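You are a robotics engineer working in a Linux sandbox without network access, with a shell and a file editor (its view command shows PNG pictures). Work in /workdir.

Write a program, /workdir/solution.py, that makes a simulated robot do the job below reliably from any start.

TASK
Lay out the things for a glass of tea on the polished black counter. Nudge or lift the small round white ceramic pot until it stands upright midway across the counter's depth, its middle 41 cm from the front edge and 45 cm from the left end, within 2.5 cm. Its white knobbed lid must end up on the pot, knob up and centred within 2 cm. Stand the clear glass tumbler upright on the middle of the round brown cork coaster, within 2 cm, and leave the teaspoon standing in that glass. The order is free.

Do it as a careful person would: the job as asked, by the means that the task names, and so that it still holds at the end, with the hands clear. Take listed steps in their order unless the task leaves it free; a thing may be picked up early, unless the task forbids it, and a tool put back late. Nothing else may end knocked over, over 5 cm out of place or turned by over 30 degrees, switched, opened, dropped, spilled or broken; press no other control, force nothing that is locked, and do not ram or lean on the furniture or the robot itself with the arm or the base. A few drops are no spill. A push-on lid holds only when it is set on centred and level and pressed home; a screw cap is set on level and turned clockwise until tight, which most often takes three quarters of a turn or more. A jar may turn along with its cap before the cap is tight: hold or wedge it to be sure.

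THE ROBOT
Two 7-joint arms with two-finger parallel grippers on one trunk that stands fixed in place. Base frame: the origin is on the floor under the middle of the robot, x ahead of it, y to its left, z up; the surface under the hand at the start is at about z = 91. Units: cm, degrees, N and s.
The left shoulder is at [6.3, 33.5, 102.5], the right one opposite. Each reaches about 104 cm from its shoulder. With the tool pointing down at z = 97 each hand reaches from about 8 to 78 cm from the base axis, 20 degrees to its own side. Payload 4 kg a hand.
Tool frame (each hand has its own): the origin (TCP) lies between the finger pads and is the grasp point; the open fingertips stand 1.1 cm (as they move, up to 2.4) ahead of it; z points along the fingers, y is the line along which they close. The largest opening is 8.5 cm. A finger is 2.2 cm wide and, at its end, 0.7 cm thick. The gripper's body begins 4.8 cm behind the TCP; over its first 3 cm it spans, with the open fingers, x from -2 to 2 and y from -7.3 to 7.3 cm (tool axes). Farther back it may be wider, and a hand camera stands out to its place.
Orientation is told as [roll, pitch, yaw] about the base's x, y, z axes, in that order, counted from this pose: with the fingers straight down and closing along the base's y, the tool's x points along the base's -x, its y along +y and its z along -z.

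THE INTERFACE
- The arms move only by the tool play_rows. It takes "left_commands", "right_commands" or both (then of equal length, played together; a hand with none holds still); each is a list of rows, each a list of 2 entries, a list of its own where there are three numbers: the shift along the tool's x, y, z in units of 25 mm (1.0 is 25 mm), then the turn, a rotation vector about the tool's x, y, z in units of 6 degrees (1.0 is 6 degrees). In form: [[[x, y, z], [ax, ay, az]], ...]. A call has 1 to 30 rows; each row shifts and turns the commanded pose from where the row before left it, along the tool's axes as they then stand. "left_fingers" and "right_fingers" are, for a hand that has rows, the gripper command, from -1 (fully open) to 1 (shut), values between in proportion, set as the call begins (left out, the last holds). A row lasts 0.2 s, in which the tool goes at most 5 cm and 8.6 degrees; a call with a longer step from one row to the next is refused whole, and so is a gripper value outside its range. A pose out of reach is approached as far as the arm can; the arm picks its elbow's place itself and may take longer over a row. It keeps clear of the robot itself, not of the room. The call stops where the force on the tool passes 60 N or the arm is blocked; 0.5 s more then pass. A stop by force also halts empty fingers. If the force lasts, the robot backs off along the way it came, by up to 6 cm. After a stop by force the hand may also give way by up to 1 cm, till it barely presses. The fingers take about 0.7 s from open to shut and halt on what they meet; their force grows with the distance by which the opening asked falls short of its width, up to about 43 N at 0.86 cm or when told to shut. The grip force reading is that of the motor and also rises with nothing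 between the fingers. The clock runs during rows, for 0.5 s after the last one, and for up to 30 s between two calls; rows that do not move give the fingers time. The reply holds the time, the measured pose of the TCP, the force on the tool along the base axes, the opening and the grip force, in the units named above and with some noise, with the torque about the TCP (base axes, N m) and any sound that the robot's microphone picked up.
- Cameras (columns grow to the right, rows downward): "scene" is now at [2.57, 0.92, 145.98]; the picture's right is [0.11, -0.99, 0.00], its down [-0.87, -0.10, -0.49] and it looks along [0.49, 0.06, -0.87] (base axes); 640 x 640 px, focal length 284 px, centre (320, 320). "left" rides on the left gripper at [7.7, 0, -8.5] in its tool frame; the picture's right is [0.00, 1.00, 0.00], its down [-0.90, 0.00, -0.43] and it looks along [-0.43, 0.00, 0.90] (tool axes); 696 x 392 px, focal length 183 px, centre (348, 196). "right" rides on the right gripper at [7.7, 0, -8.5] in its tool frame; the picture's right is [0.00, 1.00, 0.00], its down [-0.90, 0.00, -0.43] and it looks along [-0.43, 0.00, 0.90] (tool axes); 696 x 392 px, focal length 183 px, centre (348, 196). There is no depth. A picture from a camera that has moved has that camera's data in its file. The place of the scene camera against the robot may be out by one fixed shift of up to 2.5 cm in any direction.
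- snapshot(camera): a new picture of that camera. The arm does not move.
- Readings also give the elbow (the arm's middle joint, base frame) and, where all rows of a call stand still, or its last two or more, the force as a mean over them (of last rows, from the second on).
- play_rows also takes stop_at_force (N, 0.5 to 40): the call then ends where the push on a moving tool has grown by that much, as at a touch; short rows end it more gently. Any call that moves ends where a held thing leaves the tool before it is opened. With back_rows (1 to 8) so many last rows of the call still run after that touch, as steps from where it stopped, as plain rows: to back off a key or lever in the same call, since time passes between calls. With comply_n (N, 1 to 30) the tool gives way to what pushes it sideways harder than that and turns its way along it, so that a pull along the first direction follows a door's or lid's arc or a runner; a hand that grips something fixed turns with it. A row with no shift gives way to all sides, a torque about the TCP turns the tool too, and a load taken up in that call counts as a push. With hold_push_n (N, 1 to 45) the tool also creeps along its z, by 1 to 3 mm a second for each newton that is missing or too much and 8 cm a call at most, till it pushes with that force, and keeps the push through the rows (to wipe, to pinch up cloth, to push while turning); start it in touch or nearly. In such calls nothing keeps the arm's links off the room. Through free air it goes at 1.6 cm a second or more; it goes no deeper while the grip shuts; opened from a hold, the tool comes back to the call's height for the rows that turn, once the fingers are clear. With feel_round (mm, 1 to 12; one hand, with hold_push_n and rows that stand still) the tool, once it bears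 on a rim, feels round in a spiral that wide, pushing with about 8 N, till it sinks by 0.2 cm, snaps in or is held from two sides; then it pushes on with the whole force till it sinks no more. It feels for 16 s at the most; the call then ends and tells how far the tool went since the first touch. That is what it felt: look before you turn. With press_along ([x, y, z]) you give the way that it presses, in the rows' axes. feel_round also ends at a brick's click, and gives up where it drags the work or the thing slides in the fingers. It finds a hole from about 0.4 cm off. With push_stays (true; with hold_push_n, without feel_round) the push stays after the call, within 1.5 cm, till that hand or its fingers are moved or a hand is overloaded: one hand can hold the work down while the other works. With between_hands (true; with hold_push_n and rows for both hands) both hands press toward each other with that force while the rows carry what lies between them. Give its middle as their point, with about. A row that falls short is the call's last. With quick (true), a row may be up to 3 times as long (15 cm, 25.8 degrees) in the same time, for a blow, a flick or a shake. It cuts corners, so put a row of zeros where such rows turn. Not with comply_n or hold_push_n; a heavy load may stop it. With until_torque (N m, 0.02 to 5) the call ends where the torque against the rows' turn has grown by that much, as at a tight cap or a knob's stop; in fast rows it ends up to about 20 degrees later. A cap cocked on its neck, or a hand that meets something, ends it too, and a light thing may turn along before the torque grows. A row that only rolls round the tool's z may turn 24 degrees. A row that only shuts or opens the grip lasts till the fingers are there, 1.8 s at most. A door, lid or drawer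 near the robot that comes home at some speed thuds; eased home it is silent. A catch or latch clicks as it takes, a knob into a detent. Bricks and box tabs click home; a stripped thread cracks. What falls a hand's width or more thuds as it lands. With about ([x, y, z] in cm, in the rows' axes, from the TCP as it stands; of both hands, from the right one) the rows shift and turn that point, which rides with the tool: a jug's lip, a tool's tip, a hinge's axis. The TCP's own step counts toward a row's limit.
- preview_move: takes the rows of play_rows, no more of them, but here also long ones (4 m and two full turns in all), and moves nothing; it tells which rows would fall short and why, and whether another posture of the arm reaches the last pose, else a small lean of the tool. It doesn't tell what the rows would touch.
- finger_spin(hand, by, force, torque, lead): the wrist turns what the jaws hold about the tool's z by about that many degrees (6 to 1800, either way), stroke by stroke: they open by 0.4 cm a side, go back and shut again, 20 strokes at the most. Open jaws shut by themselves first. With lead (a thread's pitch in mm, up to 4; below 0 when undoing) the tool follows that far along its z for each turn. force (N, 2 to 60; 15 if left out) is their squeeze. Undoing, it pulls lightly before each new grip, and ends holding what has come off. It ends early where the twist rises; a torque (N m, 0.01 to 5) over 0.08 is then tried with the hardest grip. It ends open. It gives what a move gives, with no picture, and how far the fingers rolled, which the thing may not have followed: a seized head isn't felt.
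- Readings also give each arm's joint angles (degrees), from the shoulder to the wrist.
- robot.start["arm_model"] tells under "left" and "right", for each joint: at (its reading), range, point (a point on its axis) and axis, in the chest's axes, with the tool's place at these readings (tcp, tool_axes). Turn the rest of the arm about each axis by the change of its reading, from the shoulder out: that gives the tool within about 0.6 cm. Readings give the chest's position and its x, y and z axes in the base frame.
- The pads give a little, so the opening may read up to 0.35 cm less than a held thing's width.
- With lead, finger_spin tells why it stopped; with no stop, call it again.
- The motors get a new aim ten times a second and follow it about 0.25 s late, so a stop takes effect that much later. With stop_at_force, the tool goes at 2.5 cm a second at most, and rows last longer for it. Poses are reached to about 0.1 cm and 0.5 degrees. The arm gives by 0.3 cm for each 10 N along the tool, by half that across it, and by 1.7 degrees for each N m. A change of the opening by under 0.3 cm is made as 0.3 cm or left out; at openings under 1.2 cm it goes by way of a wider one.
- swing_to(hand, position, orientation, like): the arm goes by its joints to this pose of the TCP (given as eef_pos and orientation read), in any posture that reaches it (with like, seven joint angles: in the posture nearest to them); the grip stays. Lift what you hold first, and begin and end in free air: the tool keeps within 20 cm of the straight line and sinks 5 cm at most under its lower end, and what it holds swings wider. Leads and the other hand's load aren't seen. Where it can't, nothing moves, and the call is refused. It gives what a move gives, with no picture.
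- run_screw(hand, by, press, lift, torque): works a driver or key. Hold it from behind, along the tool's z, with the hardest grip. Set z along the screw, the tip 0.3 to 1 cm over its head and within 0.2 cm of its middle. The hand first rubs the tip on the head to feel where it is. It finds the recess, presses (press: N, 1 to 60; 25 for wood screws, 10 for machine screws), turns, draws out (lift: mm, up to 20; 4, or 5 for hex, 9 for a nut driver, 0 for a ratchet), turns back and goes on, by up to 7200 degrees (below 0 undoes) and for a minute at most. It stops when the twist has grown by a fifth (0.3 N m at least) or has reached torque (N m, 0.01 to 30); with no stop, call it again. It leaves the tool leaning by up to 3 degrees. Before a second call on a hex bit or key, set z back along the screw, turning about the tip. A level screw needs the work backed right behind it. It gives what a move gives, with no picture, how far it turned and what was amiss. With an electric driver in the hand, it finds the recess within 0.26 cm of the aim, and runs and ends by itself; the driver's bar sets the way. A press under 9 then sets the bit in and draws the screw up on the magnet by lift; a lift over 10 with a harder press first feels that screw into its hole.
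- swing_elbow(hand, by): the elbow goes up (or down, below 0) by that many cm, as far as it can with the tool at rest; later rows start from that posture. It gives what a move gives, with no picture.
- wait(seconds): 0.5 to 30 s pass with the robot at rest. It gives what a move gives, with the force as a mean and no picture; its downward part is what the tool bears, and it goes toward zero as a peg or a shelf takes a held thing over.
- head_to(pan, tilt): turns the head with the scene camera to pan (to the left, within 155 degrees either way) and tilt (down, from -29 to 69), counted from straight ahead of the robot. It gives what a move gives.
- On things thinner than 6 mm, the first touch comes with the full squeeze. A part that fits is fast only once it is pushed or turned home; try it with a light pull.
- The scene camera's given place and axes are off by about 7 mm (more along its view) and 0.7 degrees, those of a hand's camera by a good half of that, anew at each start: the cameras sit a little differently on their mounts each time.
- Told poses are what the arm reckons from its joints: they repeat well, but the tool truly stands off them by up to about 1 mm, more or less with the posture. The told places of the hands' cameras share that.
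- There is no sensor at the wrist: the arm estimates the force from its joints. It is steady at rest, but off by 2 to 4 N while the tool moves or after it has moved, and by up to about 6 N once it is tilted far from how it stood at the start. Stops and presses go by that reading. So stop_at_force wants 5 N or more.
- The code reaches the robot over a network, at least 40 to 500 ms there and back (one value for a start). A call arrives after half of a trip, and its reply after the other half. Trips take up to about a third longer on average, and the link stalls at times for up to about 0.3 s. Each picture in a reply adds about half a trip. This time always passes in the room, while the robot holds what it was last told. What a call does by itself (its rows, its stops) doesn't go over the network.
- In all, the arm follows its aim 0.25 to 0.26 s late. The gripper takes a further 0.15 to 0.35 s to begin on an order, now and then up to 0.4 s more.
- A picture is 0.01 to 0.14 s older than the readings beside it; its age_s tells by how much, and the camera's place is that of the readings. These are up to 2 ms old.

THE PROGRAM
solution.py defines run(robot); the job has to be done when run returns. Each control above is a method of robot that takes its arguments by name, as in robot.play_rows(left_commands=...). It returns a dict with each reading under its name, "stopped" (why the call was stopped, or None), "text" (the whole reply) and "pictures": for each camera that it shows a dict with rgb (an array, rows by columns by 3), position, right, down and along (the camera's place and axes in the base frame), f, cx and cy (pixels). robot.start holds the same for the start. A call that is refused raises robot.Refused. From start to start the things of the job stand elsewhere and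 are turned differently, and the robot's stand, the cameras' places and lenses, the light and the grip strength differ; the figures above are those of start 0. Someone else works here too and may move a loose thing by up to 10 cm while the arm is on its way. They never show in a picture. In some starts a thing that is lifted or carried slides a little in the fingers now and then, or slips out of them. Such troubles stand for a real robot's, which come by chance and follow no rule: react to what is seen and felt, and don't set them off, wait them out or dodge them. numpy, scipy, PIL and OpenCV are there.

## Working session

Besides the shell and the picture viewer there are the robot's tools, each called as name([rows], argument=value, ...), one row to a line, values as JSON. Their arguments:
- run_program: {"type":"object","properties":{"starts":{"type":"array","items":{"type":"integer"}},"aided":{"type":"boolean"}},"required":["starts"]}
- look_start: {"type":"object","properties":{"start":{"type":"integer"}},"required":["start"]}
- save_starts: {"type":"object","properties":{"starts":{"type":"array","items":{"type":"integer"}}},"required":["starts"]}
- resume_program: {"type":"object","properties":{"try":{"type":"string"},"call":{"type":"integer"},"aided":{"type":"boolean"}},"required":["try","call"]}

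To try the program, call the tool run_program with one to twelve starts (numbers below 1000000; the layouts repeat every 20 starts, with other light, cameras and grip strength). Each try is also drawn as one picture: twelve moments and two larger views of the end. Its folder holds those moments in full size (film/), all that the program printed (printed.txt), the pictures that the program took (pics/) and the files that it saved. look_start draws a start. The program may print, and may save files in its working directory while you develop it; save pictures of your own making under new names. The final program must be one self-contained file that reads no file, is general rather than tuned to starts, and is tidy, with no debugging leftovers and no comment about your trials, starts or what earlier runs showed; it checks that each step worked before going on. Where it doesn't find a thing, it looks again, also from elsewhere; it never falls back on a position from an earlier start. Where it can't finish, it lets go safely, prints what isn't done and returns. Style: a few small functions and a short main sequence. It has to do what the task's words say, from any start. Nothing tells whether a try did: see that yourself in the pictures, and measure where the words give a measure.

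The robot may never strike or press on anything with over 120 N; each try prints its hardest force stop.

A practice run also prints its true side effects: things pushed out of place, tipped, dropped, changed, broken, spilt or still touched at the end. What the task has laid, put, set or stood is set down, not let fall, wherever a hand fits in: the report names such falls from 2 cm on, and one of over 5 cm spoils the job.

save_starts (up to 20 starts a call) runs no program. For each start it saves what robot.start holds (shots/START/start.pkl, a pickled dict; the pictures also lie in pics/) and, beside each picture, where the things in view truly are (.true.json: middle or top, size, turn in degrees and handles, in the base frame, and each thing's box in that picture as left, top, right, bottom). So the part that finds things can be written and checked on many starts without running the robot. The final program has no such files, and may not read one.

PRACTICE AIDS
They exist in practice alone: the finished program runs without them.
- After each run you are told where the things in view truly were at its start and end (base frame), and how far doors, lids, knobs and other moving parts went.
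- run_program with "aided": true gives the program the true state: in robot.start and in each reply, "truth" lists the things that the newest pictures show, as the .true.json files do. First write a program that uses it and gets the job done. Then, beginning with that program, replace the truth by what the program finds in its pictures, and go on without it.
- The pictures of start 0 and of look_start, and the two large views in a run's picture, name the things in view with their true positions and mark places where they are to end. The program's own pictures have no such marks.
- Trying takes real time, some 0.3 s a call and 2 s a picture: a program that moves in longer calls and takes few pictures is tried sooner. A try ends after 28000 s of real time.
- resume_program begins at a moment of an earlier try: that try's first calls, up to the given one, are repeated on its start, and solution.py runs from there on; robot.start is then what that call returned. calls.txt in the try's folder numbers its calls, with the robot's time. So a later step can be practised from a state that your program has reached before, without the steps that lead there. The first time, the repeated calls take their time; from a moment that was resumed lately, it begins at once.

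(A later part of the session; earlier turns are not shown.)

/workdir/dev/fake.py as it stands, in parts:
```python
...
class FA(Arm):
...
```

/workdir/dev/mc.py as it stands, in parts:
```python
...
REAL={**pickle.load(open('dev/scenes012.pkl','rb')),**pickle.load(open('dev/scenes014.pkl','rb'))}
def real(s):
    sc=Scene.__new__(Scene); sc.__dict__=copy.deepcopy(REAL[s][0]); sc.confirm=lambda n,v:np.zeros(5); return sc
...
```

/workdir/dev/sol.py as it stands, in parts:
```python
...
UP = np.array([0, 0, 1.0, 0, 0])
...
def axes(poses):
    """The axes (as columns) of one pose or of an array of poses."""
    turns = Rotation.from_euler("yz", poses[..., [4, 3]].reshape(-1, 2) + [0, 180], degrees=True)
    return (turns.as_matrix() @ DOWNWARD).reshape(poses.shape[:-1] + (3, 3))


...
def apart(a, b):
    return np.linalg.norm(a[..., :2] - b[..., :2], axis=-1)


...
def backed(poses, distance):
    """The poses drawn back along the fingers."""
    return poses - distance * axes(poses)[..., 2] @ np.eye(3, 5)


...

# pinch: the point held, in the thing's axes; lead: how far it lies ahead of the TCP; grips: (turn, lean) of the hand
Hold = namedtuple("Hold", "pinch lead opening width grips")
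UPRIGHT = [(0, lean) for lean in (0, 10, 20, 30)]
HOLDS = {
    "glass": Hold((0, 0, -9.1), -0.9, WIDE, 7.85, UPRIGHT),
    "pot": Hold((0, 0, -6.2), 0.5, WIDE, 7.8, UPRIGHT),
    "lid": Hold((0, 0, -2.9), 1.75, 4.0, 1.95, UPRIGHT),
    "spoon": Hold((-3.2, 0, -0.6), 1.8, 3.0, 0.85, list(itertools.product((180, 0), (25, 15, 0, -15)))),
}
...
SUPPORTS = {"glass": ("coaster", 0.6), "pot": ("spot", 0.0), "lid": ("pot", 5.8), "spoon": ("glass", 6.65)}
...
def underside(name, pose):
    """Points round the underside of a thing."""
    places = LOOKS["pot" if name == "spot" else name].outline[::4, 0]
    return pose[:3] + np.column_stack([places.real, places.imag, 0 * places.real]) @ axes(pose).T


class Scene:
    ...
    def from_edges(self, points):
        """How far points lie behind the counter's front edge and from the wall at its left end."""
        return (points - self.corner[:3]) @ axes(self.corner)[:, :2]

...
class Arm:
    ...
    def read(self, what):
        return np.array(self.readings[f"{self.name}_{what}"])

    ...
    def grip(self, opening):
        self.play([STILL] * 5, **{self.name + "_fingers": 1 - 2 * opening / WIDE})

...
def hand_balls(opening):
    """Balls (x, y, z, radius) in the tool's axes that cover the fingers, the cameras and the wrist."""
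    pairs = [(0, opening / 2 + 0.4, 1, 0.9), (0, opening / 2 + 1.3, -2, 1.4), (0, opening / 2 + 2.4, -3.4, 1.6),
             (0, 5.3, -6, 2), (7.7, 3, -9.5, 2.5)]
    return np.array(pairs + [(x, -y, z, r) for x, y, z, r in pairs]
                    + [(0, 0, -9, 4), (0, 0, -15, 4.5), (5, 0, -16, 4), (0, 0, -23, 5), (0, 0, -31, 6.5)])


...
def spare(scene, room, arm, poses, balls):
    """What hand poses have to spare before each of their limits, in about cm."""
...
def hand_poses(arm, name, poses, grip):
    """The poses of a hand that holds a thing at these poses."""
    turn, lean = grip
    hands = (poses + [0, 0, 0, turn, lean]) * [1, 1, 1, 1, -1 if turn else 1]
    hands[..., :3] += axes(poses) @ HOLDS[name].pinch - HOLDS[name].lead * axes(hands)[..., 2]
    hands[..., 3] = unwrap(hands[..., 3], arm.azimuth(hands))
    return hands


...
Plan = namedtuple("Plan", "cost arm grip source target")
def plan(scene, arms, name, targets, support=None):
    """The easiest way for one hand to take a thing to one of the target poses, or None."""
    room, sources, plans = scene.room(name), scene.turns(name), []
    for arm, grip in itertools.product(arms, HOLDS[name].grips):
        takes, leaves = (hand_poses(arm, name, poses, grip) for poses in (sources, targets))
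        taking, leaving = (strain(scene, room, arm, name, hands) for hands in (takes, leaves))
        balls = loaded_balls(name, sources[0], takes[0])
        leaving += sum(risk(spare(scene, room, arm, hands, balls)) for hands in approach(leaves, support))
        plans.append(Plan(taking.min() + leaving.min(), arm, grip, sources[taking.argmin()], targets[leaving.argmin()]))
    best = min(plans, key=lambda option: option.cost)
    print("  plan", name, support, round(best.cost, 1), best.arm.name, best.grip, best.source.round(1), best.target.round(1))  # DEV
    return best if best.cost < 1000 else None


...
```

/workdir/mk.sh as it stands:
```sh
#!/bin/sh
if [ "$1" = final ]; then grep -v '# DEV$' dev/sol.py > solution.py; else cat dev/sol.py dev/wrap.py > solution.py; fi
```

resume_program(try="017_start87", call=106, aided=true)

```text
start 87: the program ran to its end; ended at 220 s after 12 calls; force stops 0; side effects: teaspoon is still touched; picture: runs/019_start87/film.png
truly, at the start (base frame, cm): sugar bowl middle [51.5, 14.2, 94.2], turned -17.0 degrees; granite counter top [62.0, -40.0, 91.0], turned -90.0 degrees; sugar bowl lid middle [28.1, 15.6, 92.8], turned -179.0 degrees; tumbler middle [35.5, -12.9, 95.6], turned -120.0 degrees; coaster middle [33.2, -28.5, 91.3], turned -35.0 degrees; teaspoon middle [29.7, 35.1, 91.8], turned -149.0 degrees; glass top [35.5, -12.9, 92.2], turned -120.0 degrees; grinder dial middle [70.2, -16.9, 98.2], turned to 0.0 degrees (shut 0.0, open 144.0); mortar middle [49.2, 36.0, 95.5], turned -90.0 degrees; grinder jar middle [76.9, -11.1, 110.9], turned 115.0 degrees; grinder jar lid middle [77.9, -13.3, 117.2], turned 115.0 degrees; mixer grinder middle [77.9, -13.3, 98.8], turned -65.0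 degrees; kettle switch middle [74.3, -34.8, 94.8], turned to 0.0 degrees (shut 0.0, open 14.0); pestle middle [51.2, 47.5, 92.9], turned -2.0 degrees; top drawer middle [47.2, 24.0, 77.9], slid to 0.0 (shut 0.0, open 47.5)
truly, at the end (base frame, cm): sugar bowl middle [64.3, 9.5, 94.2], turned -32.0 degrees; granite counter top [62.0, -40.0, 91.0], turned -90.0 degrees; sugar bowl lid middle [64.3, 9.5, 98.6], turned -164.0 degrees; tumbler middle [33.1, -28.5, 96.2], turned -136.0 degrees; coaster middle [33.2, -28.5, 91.3], turned -35.0 degrees; teaspoon middle [36.5, -15.3, 111.5], turned 75.0 degrees; glass top [33.1, -28.5, 92.8], turned -136.0 degrees; steel tumbler middle [57.5, -78.0, 95.7], turned -90.0 degrees; grinder dial middle [70.2, -16.9, 98.2], turned to 0.0 degrees (shut 0.0, open 144.0); grinder jar middle [76.9, -11.1, 110.9], turned 115.0 degrees; grinder jar lid middle [77.9, -13.3, 117.2], turned 115.0 degrees
truly, parts that move: grinder dial turns from 0 (shut) to 144 (open) degrees: 0 at the start, 0 to 0 on the way, 0 at the end; kettle switch turns from 0 (shut) to 14 (open) degrees: 0 at the start, 0 to 0 on the way, 0 at the end; top drawer slides from 0 (shut) to 475 (open) mm: 0 at the start, 0 to 0 on the way, 0 at the end; second drawer slides from 0 (shut) to 475 (open) mm: 0 at the start, 0 to 0 on the way, 0 at the end
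32
6 208.2 [ 37.  26.  97.  10. -15.] 0.88 26.6 [-3.   -0.01  2.58] 5 None
12 210.8 [ 41.  15.  97. -13. -16.] 0.88 27.0 [-2.98 -0.03  2.65] 5 None
18 213.1 [ 42.   4. 100. -38.  -9.] 0.88 27.1 [-3.02 -0.08  2.59] 7 None
24 215.6 [ 39.  -5. 107. -67.   6.] 0.88 26.7 [-3.04 -0.07  2.64] 20 None
30 217.9 [ 37. -14. 113. -95.  20.] 0.88 26.8 [-3.03  0.04  2.55] 34 None
36 219.4 [  36.  -17.  115. -105.   25.] 0.88 27.4 [-3.06 -0.03  2.54] 39 None
```

```bash
cd /workdir && python3 - <<'E'
s=open('dev/sol.py').read()
def rep(a,b):
    global s
    assert s.count(a)==1,a
    s=s.replace(a,b)
rep('''# pinch: the point held, in the thing's axes; lead: how far it lies ahead of the TCP; grips: (turn, lean) of the hand
Hold = namedtuple("Hold", "pinch lead opening width grips")
UPRIGHT = [(0, lean) for lean in (0, 10, 20, 30)]
''','''# pinch: the point held, in the thing's axes; lead: how far it lies ahead of the TCP;
# grips: the hand's turn and lean, and its shift along the thing (to the spoon's neck, where the handle is hemmed in)
Hold = namedtuple("Hold", "pinch lead opening width grips")
UPRIGHT = [(0, lean, 0) for lean in (0, 10, 20, 30)]
''')
rep("list(itertools.product((180, 0), (25, 15, 0, -15)))","list(itertools.product((180, 0), (25, 15, 0, -15), (0, 3.9)))")
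rep('''    turn, lean = grip
''','''    turn, lean, shift = grip
''')
rep("axes(poses) @ HOLDS[name].pinch - HOLDS","axes(poses) @ np.add(HOLDS[name].pinch, (shift, 0, 0)) - HOLDS")
rep('''        plans.append(Plan(taking.min() + leaving.min(), arm, grip, sources[taking.argmin()], targets[leaving.argmin()]))
''','''        cost = taking.min() + leaving.min() + 4 * grip[2]
        plans.append(Plan(cost, arm, grip, sources[taking.argmin()], targets[leaving.argmin()]))
''')
open('dev/sol.py','w').write(s)
E
cat > dev/t_drop.py <<'E'
"""Can a spoon that lies anywhere be taken? Best margins for several sets of grips."""
import sys; sys.path.insert(0,'/workdir/dev')
from mc import *
rng=np.random.default_rng(1); arms=[FA('left'),FA('right')]; R=[]
G=list(itertools.product((180,0),(40,25,15,0,-15,-30),(0,3.9,8.1)))
def ok(sc,room):
    out=[]
    for g in G:
        out.append(max(spare(sc,room,a,np.array([h+UP,backed(h,7)]),hand_balls(3.)).min() for a in arms for h in [hand_poses(a,'spoon',sc.poses['spoon'][None],g)]))
    return np.array(out)>0
for s in range(20):
    sc=real(s); sc.M=np.array(REAL[s][1]['mortar']['centre']); src=sc.poses['spoon'].copy()
    for n in('glass','pot','lid'): sc.poses[n]=sc.poses[SUPPORTS[n][0]]+SUPPORTS[n][1]*UP
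    room=sc.room('spoon'); k=0
    for n in ('glass','pot'):
        keep=dict(sc.poses); sc.poses[n]=sc.poses['coaster']*[1,1,0,0,0]+[0,0,91-20,0,0]
        if n=='pot': sc.poses['lid']=sc.poses[n]
        globals()['no'+n]=sc.room('spoon'); sc.poses=keep
    while k<40:
        p=src+rng.random()*(sc.poses['glass']-src); p=np.r_[p[:2]+rng.normal(size=2)*5,91,rng.uniform(0,360),0]
        u=underside('spoon',p)
        if min(apart(u,sc.poses['glass']).min()-3.6,apart(u,sc.poses['pot']).min()-4,apart(u,sc.M).min()-6,sc.from_edges(u).min()-0)<0: continue
        k+=1; sc.poses['spoon']=p
        R.append([ok(sc,room),ok(sc,noglass if apart(p,sc.poses['glass'])<apart(p,sc.poses['pot']) else nopot)])
R=np.array(R); G=np.array(G)
for leans in((25,15,0,-15),(40,25,15,0,-15,-30)):
    for shifts in((0,),(0,3.9),(0,3.9,8.1)):
        m=np.isin(G[:,1],leans)&np.isin(G[:,2],shifts); print(leans,shifts,'fail',1-R[:,0,m].any(1).mean().round(3),'with neighbour moved',1-R[:,:,m].any((1,2)).mean().round(3))
E
time python3 dev/t_drop.py
```

```text
(25, 15, 0, -15) (0,) fail 0.07399999999999995 with neighbour moved 0.019000000000000017
(25, 15, 0, -15) (0, 3.9) fail 0.03400000000000003 with neighbour moved 0.008000000000000007
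(25, 15, 0, -15) (0, 3.9, 8.1) fail 0.006000000000000005 with neighbour moved 0.0020000000000000018
(40, 25, 15, 0, -15, -30) (0,) fail 0.05500000000000005 with neighbour moved 0.01200000000000001
(40, 25, 15, 0, -15, -30) (0, 3.9) fail 0.02400000000000002 with neighbour moved 0.0050000000000000044
(40, 25, 15, 0, -15, -30) (0, 3.9, 8.1) fail 0.006000000000000005 with neighbour moved 0.0010000000000000009
real	0m35.969s
user	0m35.688s
sys	0m0.299s
```

```bash
cd /workdir && sed -i 's/hand_balls(3\.))/hand_balls(3. if g[2]<5 else 4.8))/; s/for shifts in((0,),(0,3.9),(0,3.9,8.1))/for shifts in((0,),(0,3.9),(0,8.1),(0,3.9,8.1))/' dev/t_drop.py && python3 dev/t_drop.py; grep -n "HOLDS\|\.holds(\|let_go(\|loaded_balls(\|\.grip\b" dev/sol.py | cut -c1-170
```

```text
(25, 15, 0, -15) (0,) fail 0.07399999999999995 with neighbour moved 0.019000000000000017
(25, 15, 0, -15) (0, 3.9) fail 0.03400000000000003 with neighbour moved 0.008000000000000007
(25, 15, 0, -15) (0, 8.1) fail 0.006000000000000005 with neighbour moved 0.0020000000000000018
(25, 15, 0, -15) (0, 3.9, 8.1) fail 0.006000000000000005 with neighbour moved 0.0020000000000000018
(40, 25, 15, 0, -15, -30) (0,) fail 0.05500000000000005 with neighbour moved 0.01200000000000001
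(40, 25, 15, 0, -15, -30) (0, 3.9) fail 0.02400000000000002 with neighbour moved 0.0050000000000000044
(40, 25, 15, 0, -15, -30) (0, 8.1) fail 0.006000000000000005 with neighbour moved 0.0010000000000000009
(40, 25, 15, 0, -15, -30) (0, 3.9, 8.1) fail 0.006000000000000005 with neighbour moved 0.0010000000000000009
101:HOLDS = {
347:        away = [without] + [name for name in HOLDS if SUPPORTS[name][0] == without and self.is_done(name)]
433:        return abs(self.read("opening") - HOLDS[name].width) < 0.7
455:def loaded_balls(name, pose, hand):
458:    return np.vstack([hand_balls(HOLDS[name].width), np.c_[points, np.zeros(len(points))]])
518:    hands[..., :3] += axes(poses) @ np.add(HOLDS[name].pinch, (shift, 0, 0)) - HOLDS[name].lead * axes(hands)[..., 2]
532:    margins = spare(scene, room, arm, np.array([hands + UP, backed(hands, 7)]), hand_balls(HOLDS[name].opening))
543:    for arm, grip in itertools.product(arms, HOLDS[name].grips):
546:        balls = loaded_balls(name, sources[0], takes[0])
551:    print("  plan", name, support, round(best.cost, 1), best.arm.name, best.grip, best.source.round(1), best.target.round(1))  # DEV
570:                arm.grip(WIDE)
582:    arm, opening = move.arm, HOLDS[name].opening
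583:    arm.grip(opening)
584:    travel(scene, arm, hand_poses(arm, name, move.source, move.grip) + 5 * UP, hand_balls(opening))
587:    take = hand_poses(arm, name, source, move.grip)
592:        arm.grip(0)
593:    if short >= 0.75 or not arm.holds(name):
594:        let_go(arm, name)
596:    return arm.pose(), loaded_balls(name, source, take)
599:def let_go(arm, name):
600:    arm.grip(HOLDS[name].opening)
608:    travel(scene, arm, approach(hand_poses(arm, name, target, move.grip), support)[0], balls, name)
611:    leave = hand_poses(arm, name, target, move.grip)
619:    if short > 2 or (short < -0.7 and name != "spoon") or not arm.holds(name):
627:        if arm.holds(name):
631:        if arm.holds(name):
635:        let_go(arm, name)
649:    let_go(move.arm, name)
662:    costs = strain(scene, scene.room(name), taker, name, hand_poses(taker, name, spots, HOLDS[name].grips[0]))
672:    for other in HOLDS:
688:    arms, scene, undone = [Arm(robot, "left"), Arm(robot, "right")], None, list(HOLDS)
692:            undone = [name for name in HOLDS if not scene.is_done(name)]
```

```bash
cd /workdir && cat dev/sol.py
```

```text
"""Lay out the things for a glass of tea: glass on coaster, pot on its spot, lid on pot, spoon in glass.

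A pose is [x, y, z, heading, lean] in cm and degrees. For a hand, heading is the direction of its
camera's side, and lean tips the fingers that way. For a thing, the point is the middle of its
underside, and heading and lean are those of its long axis (toward the spoon's bowl).
"""
import itertools
from collections import namedtuple

import cv2
import numpy as np
from scipy import ndimage
from scipy.optimize import least_squares
from scipy.spatial.transform import Rotation

TOP = 91.0                                       # height of the counter
SPOT = (41.0, 45.0)                              # the pot's place, from the front edge and the left end
AREA = np.array([(15.0, -65.0), (105.0, 70.0)])  # the part of the room that is mapped
STOPS = np.array([(42, 30, 118, -90, 0), (47, 14, 117, -115, 0), (56, 22, 116, -15, 30), (41, 10, 118, 0, 15),
                  (39, 30, 118, 0, 0)])          # from where the left hand looks; the right mirrors it
UPPER_ARM, FOREARM, FLANGE = 42.1, 31.4, 31.0    # shoulder to elbow to wrist to TCP
UP = np.array([0, 0, 1.0, 0, 0])
DOWNWARD = np.diag([-1.0, 1.0, -1.0])
GREY, BROWN, BLUE = (0.3, 0.5, 0.2), (1, 0, -1), (0, 0, 1)
STILL = [[0, 0, 0], [0, 0, 0]]                   # a row that does not move
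WIDE = 8.52                                      # the fingers' largest opening
ROUNDS = 10                                      # how often the work is taken up anew before giving up
RANDOM = np.random.default_rng(0)


class Trouble(Exception):
    """Something is not as expected, so the counter has to be looked over again."""


def axes(poses):
    """The axes (as columns) of one pose or of an array of poses."""
    turns = Rotation.from_euler("yz", poses[..., [4, 3]].reshape(-1, 2) + [0, 180], degrees=True)
    return (turns.as_matrix() @ DOWNWARD).reshape(poses.shape[:-1] + (3, 3))


def unwrap(angle, near):
    return (angle - near + 180) % 360 - 180 + near


def apart(a, b):
    return np.linalg.norm(a[..., :2] - b[..., :2], axis=-1)


def ahead(poses, distance):
    """The poses shifted level along their heading."""
    heading = np.radians(poses[..., 3:4])
    return poses + distance * (np.cos(heading) * np.eye(5)[0] + np.sin(heading) * np.eye(5)[1])


def backed(poses, distance):
    """The poses drawn back along the fingers."""
    return poses - distance * axes(poses)[..., 2] @ np.eye(3, 5)


def turned(pose, headings=range(0, 360, 15)):
    return np.array([np.r_[pose[:3], heading, pose[4]] for heading in headings])


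# ------------------------------------------------------------------ the things

def ring(radius, height, sign=1):
    """An outline has rows of (place as x + iy, direction toward the brighter side, height)."""
    spoke = np.exp(2j * np.pi * np.arange(60) / 60)
    return np.column_stack([radius * spoke, -sign * spoke, np.full(60, height)])


def spoon_outline():
    along = np.linspace(-7, 1.8, 14)
    half_width = np.interp(along, [-7, -5.5, -3, 0, 1.8], [0.45, 0.58, 0.44, 0.25, 0.22])
    angle = np.linspace(-2.6, 2.6, 20)
    place = np.r_[along + 1j * half_width, along - 1j * half_width, 4.95 + 2.5 * np.cos(angle) + 1.6j * np.sin(angle)]
    normal = np.r_[np.full(28, 1j), 1.6 * np.cos(angle) + 2.5j * np.sin(angle)]
    height = np.interp(place.real, [-5.5, 2, 7.4], [0.2, 1.4, 0.8])
    return np.column_stack([place, normal / abs(normal), np.round(height / 0.3) * 0.3])


# tone: the mix of colours that shows the outline; power: 2 for edges of either sign;
# near, far: the least score that counts, in one close view and in the views from all round
Look = namedtuple("Look", "outline tone power near far")
LOOKS = {
    "coaster": Look(ring(5.05, 0.6), BROWN, 1, 0.38, 0.8),
    "pot": Look(np.vstack([ring(3.9, 6.5), ring(3.45, 6.5, -1)]), GREY, 1, 0.22, 0.44),
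    "lid": Look(ring(3.95, 1.0), GREY, 1, 0.45, 0.92),
    "glass": Look(ring(3.9, 9.2), GREY, 2, 0.2, 0.4),
    "spoon": Look(spoon_outline(), GREY, 2, 0.27, 0.7),
}
POT_MOUTH = Look(ring(3.45, 6.5, -1), GREY, 1, 0.12, 0.24)
COVERED_POT = Look(ring(3.95, 6.8), GREY, 1, 0.45, 0.92)
CORNER = Look(np.array([(n, 1j, 0) for n in range(50)] + [(-2j * n, 1, 0) for n in range(50)]), GREY, 2, 0.25, 0.5)
HEIGHTS = {"coaster": 0.6, "pot": 6.5, "lid": 3.6, "glass": 9.2, "spoon": 1.5}

# pinch: the point held, in the thing's axes; lead: how far it lies ahead of the TCP;
# grips: the hand's turn and lean, and its shift along the thing (to the spoon's neck, where the handle is hemmed in)
Hold = namedtuple("Hold", "pinch lead opening width grips")
UPRIGHT = [(0, lean, 0) for lean in (0, 10, 20, 30)]
HOLDS = {
    "glass": Hold((0, 0, -9.1), -0.9, WIDE, 7.85, UPRIGHT),
    "pot": Hold((0, 0, -6.2), 0.5, WIDE, 7.8, UPRIGHT),
    "lid": Hold((0, 0, -2.9), 1.75, 4.0, 1.95, UPRIGHT),
    "spoon": Hold((-3.2, 0, -0.6), 1.8, 3.0, 0.85, list(itertools.product((180, 0), (25, 15, 0, -15), (0, 3.9)))),
}

# What each thing goes onto, and how far above that one's underside it then rests.
SUPPORTS = {"glass": ("coaster", 0.6), "pot": ("spot", 0.0), "lid": ("pot", 5.8), "spoon": ("glass", 6.65)}


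# ------------------------------------------------------------------ seeing

class View:
    """A hand camera's picture; mount is the shift and turn by which the camera sits off its told pose."""

    def __init__(self, picture, mount):
        told = np.column_stack([picture[k] for k in ("right", "down", "along")])
        self.position = picture["position"] + told @ mount[:3]
        self.axes = told @ Rotation.from_rotvec(np.radians(mount[3:])).as_matrix()
        self.rgb, self.f = picture["rgb"], picture["f"]
        self.centre = np.array([picture["cx"], picture["cy"]]) - 0.5

    def pixels(self, points):
        local = (points - self.position) @ self.axes
        return self.centre + self.f * local[..., :2] / np.maximum(local[..., 2:], 1e-3)

    def on_counter(self, pixels):
        rays = np.column_stack([(pixels - self.centre) / self.f, np.ones(len(pixels))]) @ self.axes.T
        return self.position[:2] + rays[:, :2] * (TOP - self.position[2]) / rays[:, 2:]

    def sample(self, points, tone):
        """The brightness at a grid of points, and which of them are in the picture."""
        image = np.sqrt(np.maximum(self.rgb @ np.float32(tone), 0) + 5)
        pixels = self.pixels(points).astype("f")
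        seen = ((pixels > 2) & (pixels < np.array(image.shape[::-1]) - 3)).all(-1)
        return cv2.remap(image, pixels, None, cv2.INTER_CUBIC, borderMode=cv2.BORDER_REPLICATE), seen

    def grain(self, points):
        """The stone's fine pattern, evened out in contrast, and where it is free of glare."""
        image, seen = self.sample(points, GREY)
        fine = blur(image, 0.8) - blur(image, 4)
        return fine / np.sqrt(blur(fine * fine, 3) + 5e-4), seen & (image < 12)

    def edges(self, points, step, look):
        """Edge directions as complex numbers that are short where the edge is faint."""
        image, seen = self.sample(points, look.tone)
        image = blur(image, 0.7)
        slope = cv2.Scharr(image, -1, 0, 1) + 1j * cv2.Scharr(image, -1, 1, 0)
        energy = abs(slope) ** 2
        edge = (seen * slope / np.sqrt(energy + blur(energy, 0.8 / step) + 0.3)) ** look.power
        return blur(edge.real, 0.9) + 1j * blur(edge.imag, 0.9), seen


def blur(image, sigma):
    return cv2.GaussianBlur(image, (0, 0), sigma)


def grid(box, z, step):
    x, y = np.meshgrid(*(np.arange(low, high, step) for low, high in box.T), indexing="ij")
    return np.stack([x, y, np.full_like(x, z)], -1)


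def around(pose, distance):
    return pose[:2] + [[-distance], [distance]]


def summit(scores):
    """Row and column of the highest score, to a fraction of a cell."""
    row, column = np.unravel_index(scores.argmax(), scores.shape)
    peak = np.pad(scores, 1, mode="reflect")[row:row + 3, column:column + 3]
    return np.array([row, column]) + [(a - c) / (2 * (a - 2 * b + c) - 1e-9) for a, b, c in (peak[:, 1], peak[1])]


def matches(first, second, step, reach, half=14):
    """The pixels at which two views show the same patches of stone."""
    points = grid(AREA, TOP, step)
    (a, a_usable), (b, b_usable) = first.grain(points), second.grain(points)
    pairs = []
    for row, column in itertools.product(*(range(half + reach, n - half - reach, half) for n in a.shape)):
        patch, window = (np.s_[row - n:row + n + 1, column - n:column + n + 1] for n in (half, half + reach))
        if a_usable[patch].all() and b_usable[patch].all():
            scores = cv2.matchTemplate(b[window], a[patch], cv2.TM_CCOEFF_NORMED)
            if scores.max() > 0.5:
                pairs.append((points[row, column], points[row, column] + np.r_[(summit(scores) - reach) * step, 0]))
    pairs = np.reshape(pairs, (-1, 2, 3))
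    return first.pixels(pairs[:, 0]), second.pixels(pairs[:, 1])


def calibrate(pictures):
    """The camera mount that makes its pictures of the counter agree."""
    def mismatch(mount):
        gaps = [View(p, mount).on_counter(a) - View(q, mount).on_counter(b) for p, q, a, b in pairs]
        return np.r_[np.concatenate(gaps).ravel(), 0.05 * mount]

    mount = np.zeros(6)
    for step, reach in (0.25, 12), (0.2, 4):
        pairs = [(p, q, *matches(View(p, mount), View(q, mount), step, reach))
                 for p, q in itertools.combinations(pictures, 2)]
        mount = least_squares(mismatch, mount, loss="cauchy", f_scale=0.1).x
    return mount


def search(look, views, box, z, headings=(0,), step=0.16, taken=()):
    """An outline's best pose within a box, off the places taken, and its fit (1 and more counts as seen)."""
    pad = int(abs(look.outline[:, 0]).max() / step) + 2
    layers = {}
    for height in np.unique(look.outline[:, 2]):
        points = grid(box + [[-pad * step], [pad * step]], z + height.real, step)
        edges, seen = zip(*(view.edges(points, step, look) for view in views))
        layers[height] = sum(edges) / np.sqrt(np.maximum(sum(seen), 1), dtype="f")
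    free = np.full(points.shape[:2], True)
    for place in taken:
        free &= apart(points, place) > 5
    free, results = free[pad:-pad, pad:-pad], []
    for heading in headings:
        scores, turn = np.zeros(free.shape, "f"), np.exp(1j * np.radians(heading))
        for place, normal, height in look.outline:
            cell = np.round(place * turn / step) + pad * (1 + 1j)
            patch = layers[height][int(cell.real):, int(cell.imag):][:free.shape[0], :free.shape[1]]
            scores += (patch * np.complex64(normal * turn).conjugate() ** look.power).real
        fits = scores * free / (len(look.outline) * (look.far if len(views) > 1 else look.near))
        results.append((np.r_[box[0] + summit(fits) * step, z, heading, 0], fits.max()))
    return max(results, key=lambda result: result[1])


def leaning_spoon(views, glass):
    """The pose of a spoon that leans in the glass, and its fit: three views show its handle as a line over the rim."""
    rim = ahead(turned(glass + HEIGHTS["glass"] * UP, range(0, 360, 2)), -3.3)[:, None]
    along, lines = np.linspace(-3, 4.5, 25)[:, None], []
    points = np.vstack([ahead(rim, -along * np.cos(slope)) + along * np.sin(slope) * UP
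                        for slope in np.radians([45, 60, 75])])[..., :3]
    for view in views:
        across = np.cross(points - view.position, np.gradient(points, axis=1))
        across *= 0.9 / np.linalg.norm(across, axis=-1, keepdims=True)
        (middle, seen), (left, _), (right, _) = (view.sample(points + n * across, BLUE) for n in (0, 1, -1))
        bright, dark = middle - np.maximum(left, right), np.minimum(left, right) - middle
        lines.append((seen * np.clip([bright, dark], 0, 1.5)).mean(-1).max(0))
    fits = np.sort(lines, 0)[-3:].mean(0) / 0.9
    return np.r_[glass[:2], glass[2] + SUPPORTS["spoon"][1], 2 * fits.argmax() % 360, 0], fits.max()


def relief(views, candidates):
    """The height of all large things that hide the bare counter within a mask, on a grid of 1 cm."""
    points = grid(AREA, TOP, 0.25)
    bare = np.zeros((len(views),) + points.shape[:2], "f")
    grains = [view.grain(points) for view in views]
    for (i, (a, a_usable)), (j, (b, b_usable)) in itertools.combinations(enumerate(grains), 2):
        alike = 2 * blur(a * b, 5) / (blur(a * a + b * b, 5) + 0.01)
        bare[[i, j]] = np.maximum(bare[[i, j]], alike * (blur(np.float32(a_usable & b_usable), 5) > 0.9))
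    heights, solid = np.zeros(candidates.shape), candidates.copy()
    for height in range(2, 21, 3):
        for view, shown in zip(views, bare):
            scale = (view.position[2] - TOP) / (view.position[2] - TOP - height)
            cells = np.float32(view.position + (points[::4, ::4] - view.position) * scale - points[0, 0]) / 0.25
            solid &= cv2.remap(shown, cells[..., 1], cells[..., 0], cv2.INTER_LINEAR) < 0.55
        solid = ndimage.binary_opening(solid, iterations=2)
        heights[solid] = height + 1 if height < 20 else 30
        solid = ndimage.binary_dilation(solid) & candidates
    return heights


def underside(name, pose):
    """Points round the underside of a thing."""
    places = LOOKS["pot" if name == "spot" else name].outline[::4, 0]
    return pose[:3] + np.column_stack([places.real, places.imag, 0 * places.real]) @ axes(pose).T


class Scene:
    """What is where on the counter, as found in views from all round."""

    def __init__(self, views):
        self.corner, fit = search(CORNER, views, np.array([(15.0, 35), (50, 80)]), TOP, range(-4, 5), 0.25)
        if fit < 1:
            raise Trouble("the counter's edges were not found")
        self.poses, self.covered = {}, False
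        for name in LOOKS:
            self.poses[name] = self.find(name, views)
        points = grid(AREA, TOP, 1.0)
        candidates = self.from_edges(points)[..., 0] > 2
        for name in LOOKS:
            candidates &= ndimage.distance_transform_edt(self.stamp(name) == 0) > 3
        self.clutter = relief(views, candidates)
        self.poses["spot"] = self.corner + np.r_[axes(self.corner)[:, :2] @ SPOT, 0, 0]

    def find(self, name, views):
        """Look for a thing all over the counter and on what it belongs on."""
        box = self.corner[:2] + [(0, -120), (54, 0)]
        headings = range(0, 360, 4) if name == "spoon" else (0,)
        taken = [pose for other, pose in self.poses.items() if other != "coaster" or name != "glass"]
        options = [search(look, views, box, TOP, headings, taken=taken)
                   for look in [LOOKS[name]] + [COVERED_POT] * (name == "pot")]
        if name == "spoon":
            options.append(leaning_spoon(views, self.poses["glass"]))
        elif name == "glass" or name == "lid" and self.covered:
            below, rise = self.poses[SUPPORTS[name][0]], SUPPORTS[name][1]
            pose, fit = search(LOOKS[name], views, around(below, 2.5), below[2] + rise)
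< truncated lines 299-392 >
...        if stopped:
                return stopped

    def untwist(self):
        """Turn the upper arm back about its own axis, in free air: twisted, it lets the elbow swing far out."""
        turn, tilt, twist, elbow, _, bend, roll = self.read("joint angles").tolist()
        if abs(twist) > 25:
            position, orientation = self.read("eef_pos").tolist(), self.read("orientation").tolist()
            self.order(self.robot.swing_to, hand=self.name, position=position, orientation=orientation,
                       like=[turn - twist, tilt, 0, elbow, 0, bend, roll])

    def rows(self, poses, step):
        """Rows that lead through the poses in straight lines."""
        last, frame, rows = self.pose(), self.tool_axes(), []
        for pose in poses:
            count = int(max(np.linalg.norm((pose - last)[:3]) / step, np.linalg.norm((pose - last)[3:]) / 7.5)) + 1
            for point in np.linspace(last, pose, count + 1)[1:]:
                turn = np.degrees(Rotation.from_matrix(frame.T @ axes(point)).as_rotvec())
                rows.append([(frame.T @ (point - last)[:3] / 2.5).tolist(), (turn / 6).tolist()])
                last, frame = point, axes(point)
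        return rows

    def go(self, *poses, step=4.0):
        if self.side * (self.read("elbow")[1] - posture(self, self.pose())[1][1]) > 4:
            self.order(self.robot.swing_elbow, hand=self.name, by=10)
        stopped = self.play(self.rows(poses, step))
        if stopped or np.any(abs(self.pose() - poses[-1]) > [1.5, 1.5, 1.5, 5, 5]):
            raise Trouble(stopped or f"the {self.name} hand did not get where it was sent")

    def feel(self, pose):
        """Creep down to a pose until a touch; tell how far above it that came."""
        self.play(self.rows([pose], 0.3), stop_at_force=6)
        return self.pose()[2] - pose[2]

    def seat(self):
        """Feel round with what is held until it sinks into its seat."""
        self.play([STILL] * 3, hold_push_n=8, feel_round=4, press_along=(-self.tool_axes()[2]).tolist())

    def grip(self, opening):
        self.play([STILL] * 5, **{self.name + "_fingers": 1 - 2 * opening / WIDE})

    def holds(self, name):
        return abs(self.read("opening") - HOLDS[name].width) < 0.7

    def back_off(self, distance):
        self.go(backed(self.pose(), distance), step=1.5)

    def picture(self):
        return self.robot.snapshot(camera=self.name)["pictures"][self.name]

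    def view(self):
        return View(self.picture(), self.mount)


# ------------------------------------------------------------------ planning

def hand_balls(opening):
    """Balls (x, y, z, radius) in the tool's axes that cover the fingers, the cameras and the wrist."""
    pairs = [(0, opening / 2 + 0.4, 1, 0.9), (0, opening / 2 + 1.3, -2, 1.4), (0, opening / 2 + 2.4, -3.4, 1.6),
             (0, 5.3, -6, 2), (7.7, 3, -9.5, 2.5)]
    return np.array(pairs + [(x, -y, z, r) for x, y, z, r in pairs]
                    + [(0, 0, -9, 4), (0, 0, -15, 4.5), (5, 0, -16, 4), (0, 0, -23, 5), (0, 0, -31, 6.5)])


def loaded_balls(name, pose, hand):
    """The hand's balls and the underside of a thing that it holds."""
    points = (underside(name, pose) - hand[:3]) @ axes(hand)
    return np.vstack([hand_balls(HOLDS[name].width), np.c_[points, np.zeros(len(points))]])


def posture(arm, poses):
    """The wrist's distance from the shoulder, the elbow's place, and the wrist's bend and twist, with the elbow up."""
    tool = axes(poses)
    wrist = poses[..., :3] - FLANGE * tool[..., 2] - arm.shoulder
    span, turn = np.linalg.norm(wrist, axis=-1), np.arctan2(wrist[..., 1], wrist[..., 0])
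    cosine = (UPPER_ARM**2 + span**2 - FOREARM**2) / (2 * UPPER_ARM * span)
    rise = np.arcsin(wrist[..., 2] / span) + np.arccos(np.minimum(cosine, 1))
    elbow = UPPER_ARM * np.stack([np.cos(rise) * np.cos(turn), np.cos(rise) * np.sin(turn), np.sin(rise)], -1)
    x, y, z = np.einsum("...i,...ij->j...", wrist - elbow, tool)
    return span, arm.shoulder + elbow, np.degrees(np.arctan2(np.hypot(x, y), z)), np.degrees(np.arctan2(y, x))


def spare(scene, room, arm, poses, balls):
    """What hand poses have to spare before each of their limits, in about cm."""
    span, elbow, bend, twist = posture(arm, poses)
    points, radii = poses[..., None, :3] + balls[:, :3] @ np.swapaxes(axes(poses), -1, -2), balls[:, 3]
    front, wall = np.moveaxis(scene.from_edges(points), -1, 0)
    ground = np.minimum(room(points * [1, 1, 0] + [0, 0, TOP + 3]) + 0.5, (front + 3) / 2)
    return np.stack([
        73 - span, span - 27, (113 - bend) / 4, (bend - 15) / 4, (150 - abs(twist)) / 8, (72 - abs(poses[..., 4])) / 4,
        scene.from_edges(elbow)[..., 1] - 11 + 0.055 * np.minimum(twist, 0),        # twisting swings the elbow out
        (wall - radii).min(-1),
        (arm.side * points[..., 1] - radii).min(-1) + (54 if arm.side > 0 else 25),  # the other hand at rest
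        (room(points) - radii).min(-1),
        np.where(radii == 0, ground, 3).min(-1)], -1)                                # bare counter under the load


def risk(margins):
    """A cost that grows as margins shrink below 3 cm; 1000 and more where one is used up."""
    return (np.maximum(3 - margins, 0) ** 2).sum(-1) + 1000 * (margins.min(-1) < 0)


def travel(scene, arm, end, balls, held=None):
    """Move along the best of many random ways: a high one with an empty hand, a low one with a load."""
    start, count = arm.pose(), 600
    via = start + RANDOM.uniform(0.2, 0.8, (count, 1)) * (end - start)
    via += RANDOM.normal(size=(count, 5)) * np.linspace(0, 1, count)[:, None] * [15, 15, 0, 30, 15]
    low = min(start[2], end[2])
    via[:, 2] = low + RANDOM.random(count) ** (3 if held else 1) * (120 - low)
    first, last = (pose + UP * RANDOM.random((count, 1)) * np.maximum(via - pose, 0) for pose in (start, end))
    ways = np.stack(np.broadcast_arrays(start, first, via, last, end), 1)
    poses = np.linspace(ways[:, :-1], ways[:, 1:], 16, axis=2)
    margins = spare(scene, scene.room(held), arm, poses, balls)
    margins -= np.minimum(np.minimum(margins[0, 0, 0], margins[0, -1, -1]) - 0.5, 0)
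    lengths = np.linalg.norm(np.diff(ways, axis=1) * [1, 1, 1, 0.15, 0.15], axis=-1)
    effort = 1 + 0.15 * abs(poses[..., 2] - (low if held else 114)) + risk(margins)
    best = (effort.mean(-1) * lengths).sum(-1).argmin()
    print("  way", ways[best, 1:].round().tolist(), margins[best].min((0, 1)).round(1))  # DEV
    if margins[best].min() < 0:
        raise Trouble(f"the {arm.name} hand has no free way")
    arm.go(*ways[best, 1:], step=2.0 if held else 4.0)


def hand_poses(arm, name, poses, grip):
    """The poses of a hand that holds a thing at these poses."""
    turn, lean, shift = grip
    hands = (poses + [0, 0, 0, turn, lean]) * [1, 1, 1, 1, -1 if turn else 1]
    hands[..., :3] += axes(poses) @ np.add(HOLDS[name].pinch, (shift, 0, 0)) - HOLDS[name].lead * axes(hands)[..., 2]
    hands[..., 3] = unwrap(hands[..., 3], arm.azimuth(hands))
    return hands


def approach(hands, support):
    """The poses from which a hand sees the support past its load, and from which it lowers that load."""
    if support == "glass":
        return ahead(hands, -12) * [1, 1, 1, 1, 0] + [0, 0, 10, 0, 25], hands + 10 * UP
    return ahead(hands, -8 if support == "pot" else 0) + 3 * UP, hands + 3 * UP


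def strain(scene, room, arm, name, hands):
    """The cost of taking or leaving a thing with the hand at each of these poses, and of backing off from there."""
    margins = spare(scene, room, arm, np.array([hands + UP, backed(hands, 7)]), hand_balls(HOLDS[name].opening))
    awkward = abs(hands[:, 3] - arm.azimuth(hands)) / 100 + abs(hands[:, 4]) / 50
    return risk(margins).sum(0) + awkward + RANDOM.random(len(hands)) / 2


Plan = namedtuple("Plan", "cost arm grip source target")


def plan(scene, arms, name, targets, support=None):
    """The easiest way for one hand to take a thing to one of the target poses, or None."""
    room, sources, plans = scene.room(name), scene.turns(name), []
    for arm, grip in itertools.product(arms, HOLDS[name].grips):
        takes, leaves = (hand_poses(arm, name, poses, grip) for poses in (sources, targets))
        taking, leaving = (strain(scene, room, arm, name, hands) for hands in (takes, leaves))
        balls = loaded_balls(name, sources[0], takes[0])
        leaving += sum(risk(spare(scene, room, arm, hands, balls)) for hands in approach(leaves, support))
        cost = taking.min() + leaving.min() + 4 * grip[2]
        plans.append(Plan(cost, arm, grip, sources[taking.argmin()], targets[leaving.argmin()]))
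    best = min(plans, key=lambda option: option.cost)
    print("  plan", name, support, round(best.cost, 1), best.arm.name, best.grip, best.source.round(1), best.target.round(1))  # DEV
    return best if best.cost < 1000 else None


# ------------------------------------------------------------------ doing

def park(scene, arm):
    if np.abs(arm.pose() - arm.rest).max() > 4:
        travel(scene, arm, arm.rest, hand_balls(arm.read("opening")))


def survey(arms, scene):
    """Look over the counter with both hand cameras, from somewhat different places each time."""
    stops = STOPS + RANDOM.uniform(-1, 1, STOPS.shape) * [2, 2, 0, 12, 0]
    pictures = {arm: [] for arm in arms}
    for part, arm in itertools.product((stops[:1], stops[1:]), arms):
        for stop in part * [1, arm.side, 1, arm.side, 1] - [0, 4, 0, 0, 0]:
            if scene and not pictures[arm]:
                travel(scene, arm, stop, hand_balls(arm.read("opening")))
                arm.grip(WIDE)
            else:
                arm.untwist()
                arm.go(stop)
            pictures[arm].append(arm.picture())
    for arm in arms:
        arm.mount = calibrate(pictures[arm])
    return Scene([View(picture, arm.mount) for arm in arms for picture in pictures[arm]])


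def pick(scene, name, move):
    """Hover over a thing, measure it once more and grip it."""
    arm, opening = move.arm, HOLDS[name].opening
    arm.grip(opening)
    travel(scene, arm, hand_poses(arm, name, move.source, move.grip) + 5 * UP, hand_balls(opening))
    shift = scene.confirm(name, arm.view())
    source = scene.poses[name] if name == "spoon" else move.source + shift
    take = hand_poses(arm, name, source, move.grip)
    arm.go(take + 3.5 * UP)
    short = arm.feel(take)
    if short < 0.75:
        arm.go(arm.pose() + 0.15 * UP if name == "spoon" else take)
        arm.grip(0)
    if short >= 0.75 or not arm.holds(name):
        let_go(arm, name)
        raise Trouble(f"the {name} was not gripped")
    return arm.pose(), loaded_balls(name, source, take)


def let_go(arm, name):
    arm.grip(HOLDS[name].opening)
    arm.back_off(7)


def place(scene, name, move, support, balls):
    """Carry the held thing over, measure its support once more and lower it until it rests."""
    arm, target = move.arm, move.target
    arm.go(arm.pose() + 3 * UP, step=1.0)
    travel(scene, arm, approach(hand_poses(arm, name, target, move.grip), support)[0], balls, name)
    if support in LOOKS:
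        target = target + scene.confirm(support, arm.view())
    leave = hand_poses(arm, name, target, move.grip)
    above = approach(leave, support)[1]
    arm.go(above, step=2.0)
    arm.go(above - UP, step=1.0)
    short = arm.feel(leave - UP) - 1
    print("  short", round(short, 2))  # DEV
    if support == "pot" and short > 0.3:
        arm.seat()
    if short > 2 or (short < -0.7 and name != "spoon") or not arm.holds(name):
        raise Trouble(f"the {name} did not come down as it should")
    scene.poses[name] = target


def give_up_load(scene, arm, name, take, balls):
    """After trouble on the way: set the thing down where it was, or else where it is, or rise clear if it is lost."""
    try:
        if arm.holds(name):
            arm.go(arm.pose() + UP * (10.5 if name == "spoon" and arm.pose()[2] < TOP + 18 else 2), step=1.0)
            travel(scene, arm, take + 3 * UP, balls, name)
    finally:
        if arm.holds(name):
            arm.feel(arm.pose() + UP * (take[2] - 1 - arm.pose()[2]))
        else:
            arm.back_off(4)
        let_go(arm, name)


def carry(scene, arms, name, move, support=None):
    """Take a thing to its target and see that it is there."""
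    for arm in arms:
        if arm is not move.arm:
            park(scene, arm)
    take, balls = pick(scene, name, move)
    try:
        place(scene, name, move, support, balls)
    except Trouble:
        give_up_load(scene, move.arm, name, take, balls)
        raise
    let_go(move.arm, name)
    if support != "glass":
        scene.confirm(name, move.arm.view())


def set_aside(scene, arms, name):
    """Move a thing to a free place from which the hand nearest to its goal can take it."""
    points = grid(np.array([(scene.corner[0] + 10, -20), (scene.corner[0] + 28, 20)]), TOP, 3.0).reshape(-1, 3)
    others = np.vstack([underside(other, scene.poses[other]) for other in [*LOOKS, "spot"] if other != name]
                       + [grid(AREA, TOP, 1.0)[scene.clutter > 0]])
    spots = np.vstack([turned(np.r_[point, 0, 0]) for point in points])
    crowding = np.maximum(13 - apart(spots[:, None], others).min(1), 0) ** 2
    taker = min(arms, key=lambda arm: apart(arm.shoulder, scene.poses[SUPPORTS[name][0]]))
    costs = strain(scene, scene.room(name), taker, name, hand_poses(taker, name, spots, HOLDS[name].grips[0]))
    move = plan(scene, arms, name, spots[(costs + crowding).argsort()[:len(spots) // 10]])
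    if not move:
        raise Trouble(f"no hand can take the {name}")
    carry(scene, arms, name, move)


def bring(scene, arms, name):
    """Put a thing where it belongs: clear that place first, and hand the thing over if one arm can't do it."""
    support, rise = SUPPORTS[name]
    for other in HOLDS:
        if other not in (name, support) and scene.is_in_way(other, support):
            set_aside(scene, arms, other)
    targets = turned(scene.poses[support] + rise * UP)
    if name == "spoon":
        targets = ahead(targets, -1.1) + [0, 0, 2.3, 0, -75]
    move = plan(scene, arms, name, targets, support)
    if not move:
        set_aside(scene, arms, name)
        move = plan(scene, arms, name, targets, support)
    if not move:
        raise Trouble(f"no hand can bring the {name} to its place")
    carry(scene, arms, name, move, support)


def run(robot):
    arms, scene, undone = [Arm(robot, "left"), Arm(robot, "right")], None, list(HOLDS)
    for number in range(ROUNDS + 1):
        try:
            scene = survey(arms, scene)
            undone = [name for name in HOLDS if not scene.is_done(name)]
            if not undone or number == ROUNDS:
                break
            for name in undone:
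                bring(scene, arms, name)
        except Trouble as trouble:
            print("Looking again:", trouble)
    print("Not seen in its place: " + ", ".join(undone) if undone else "All is laid out.")
```

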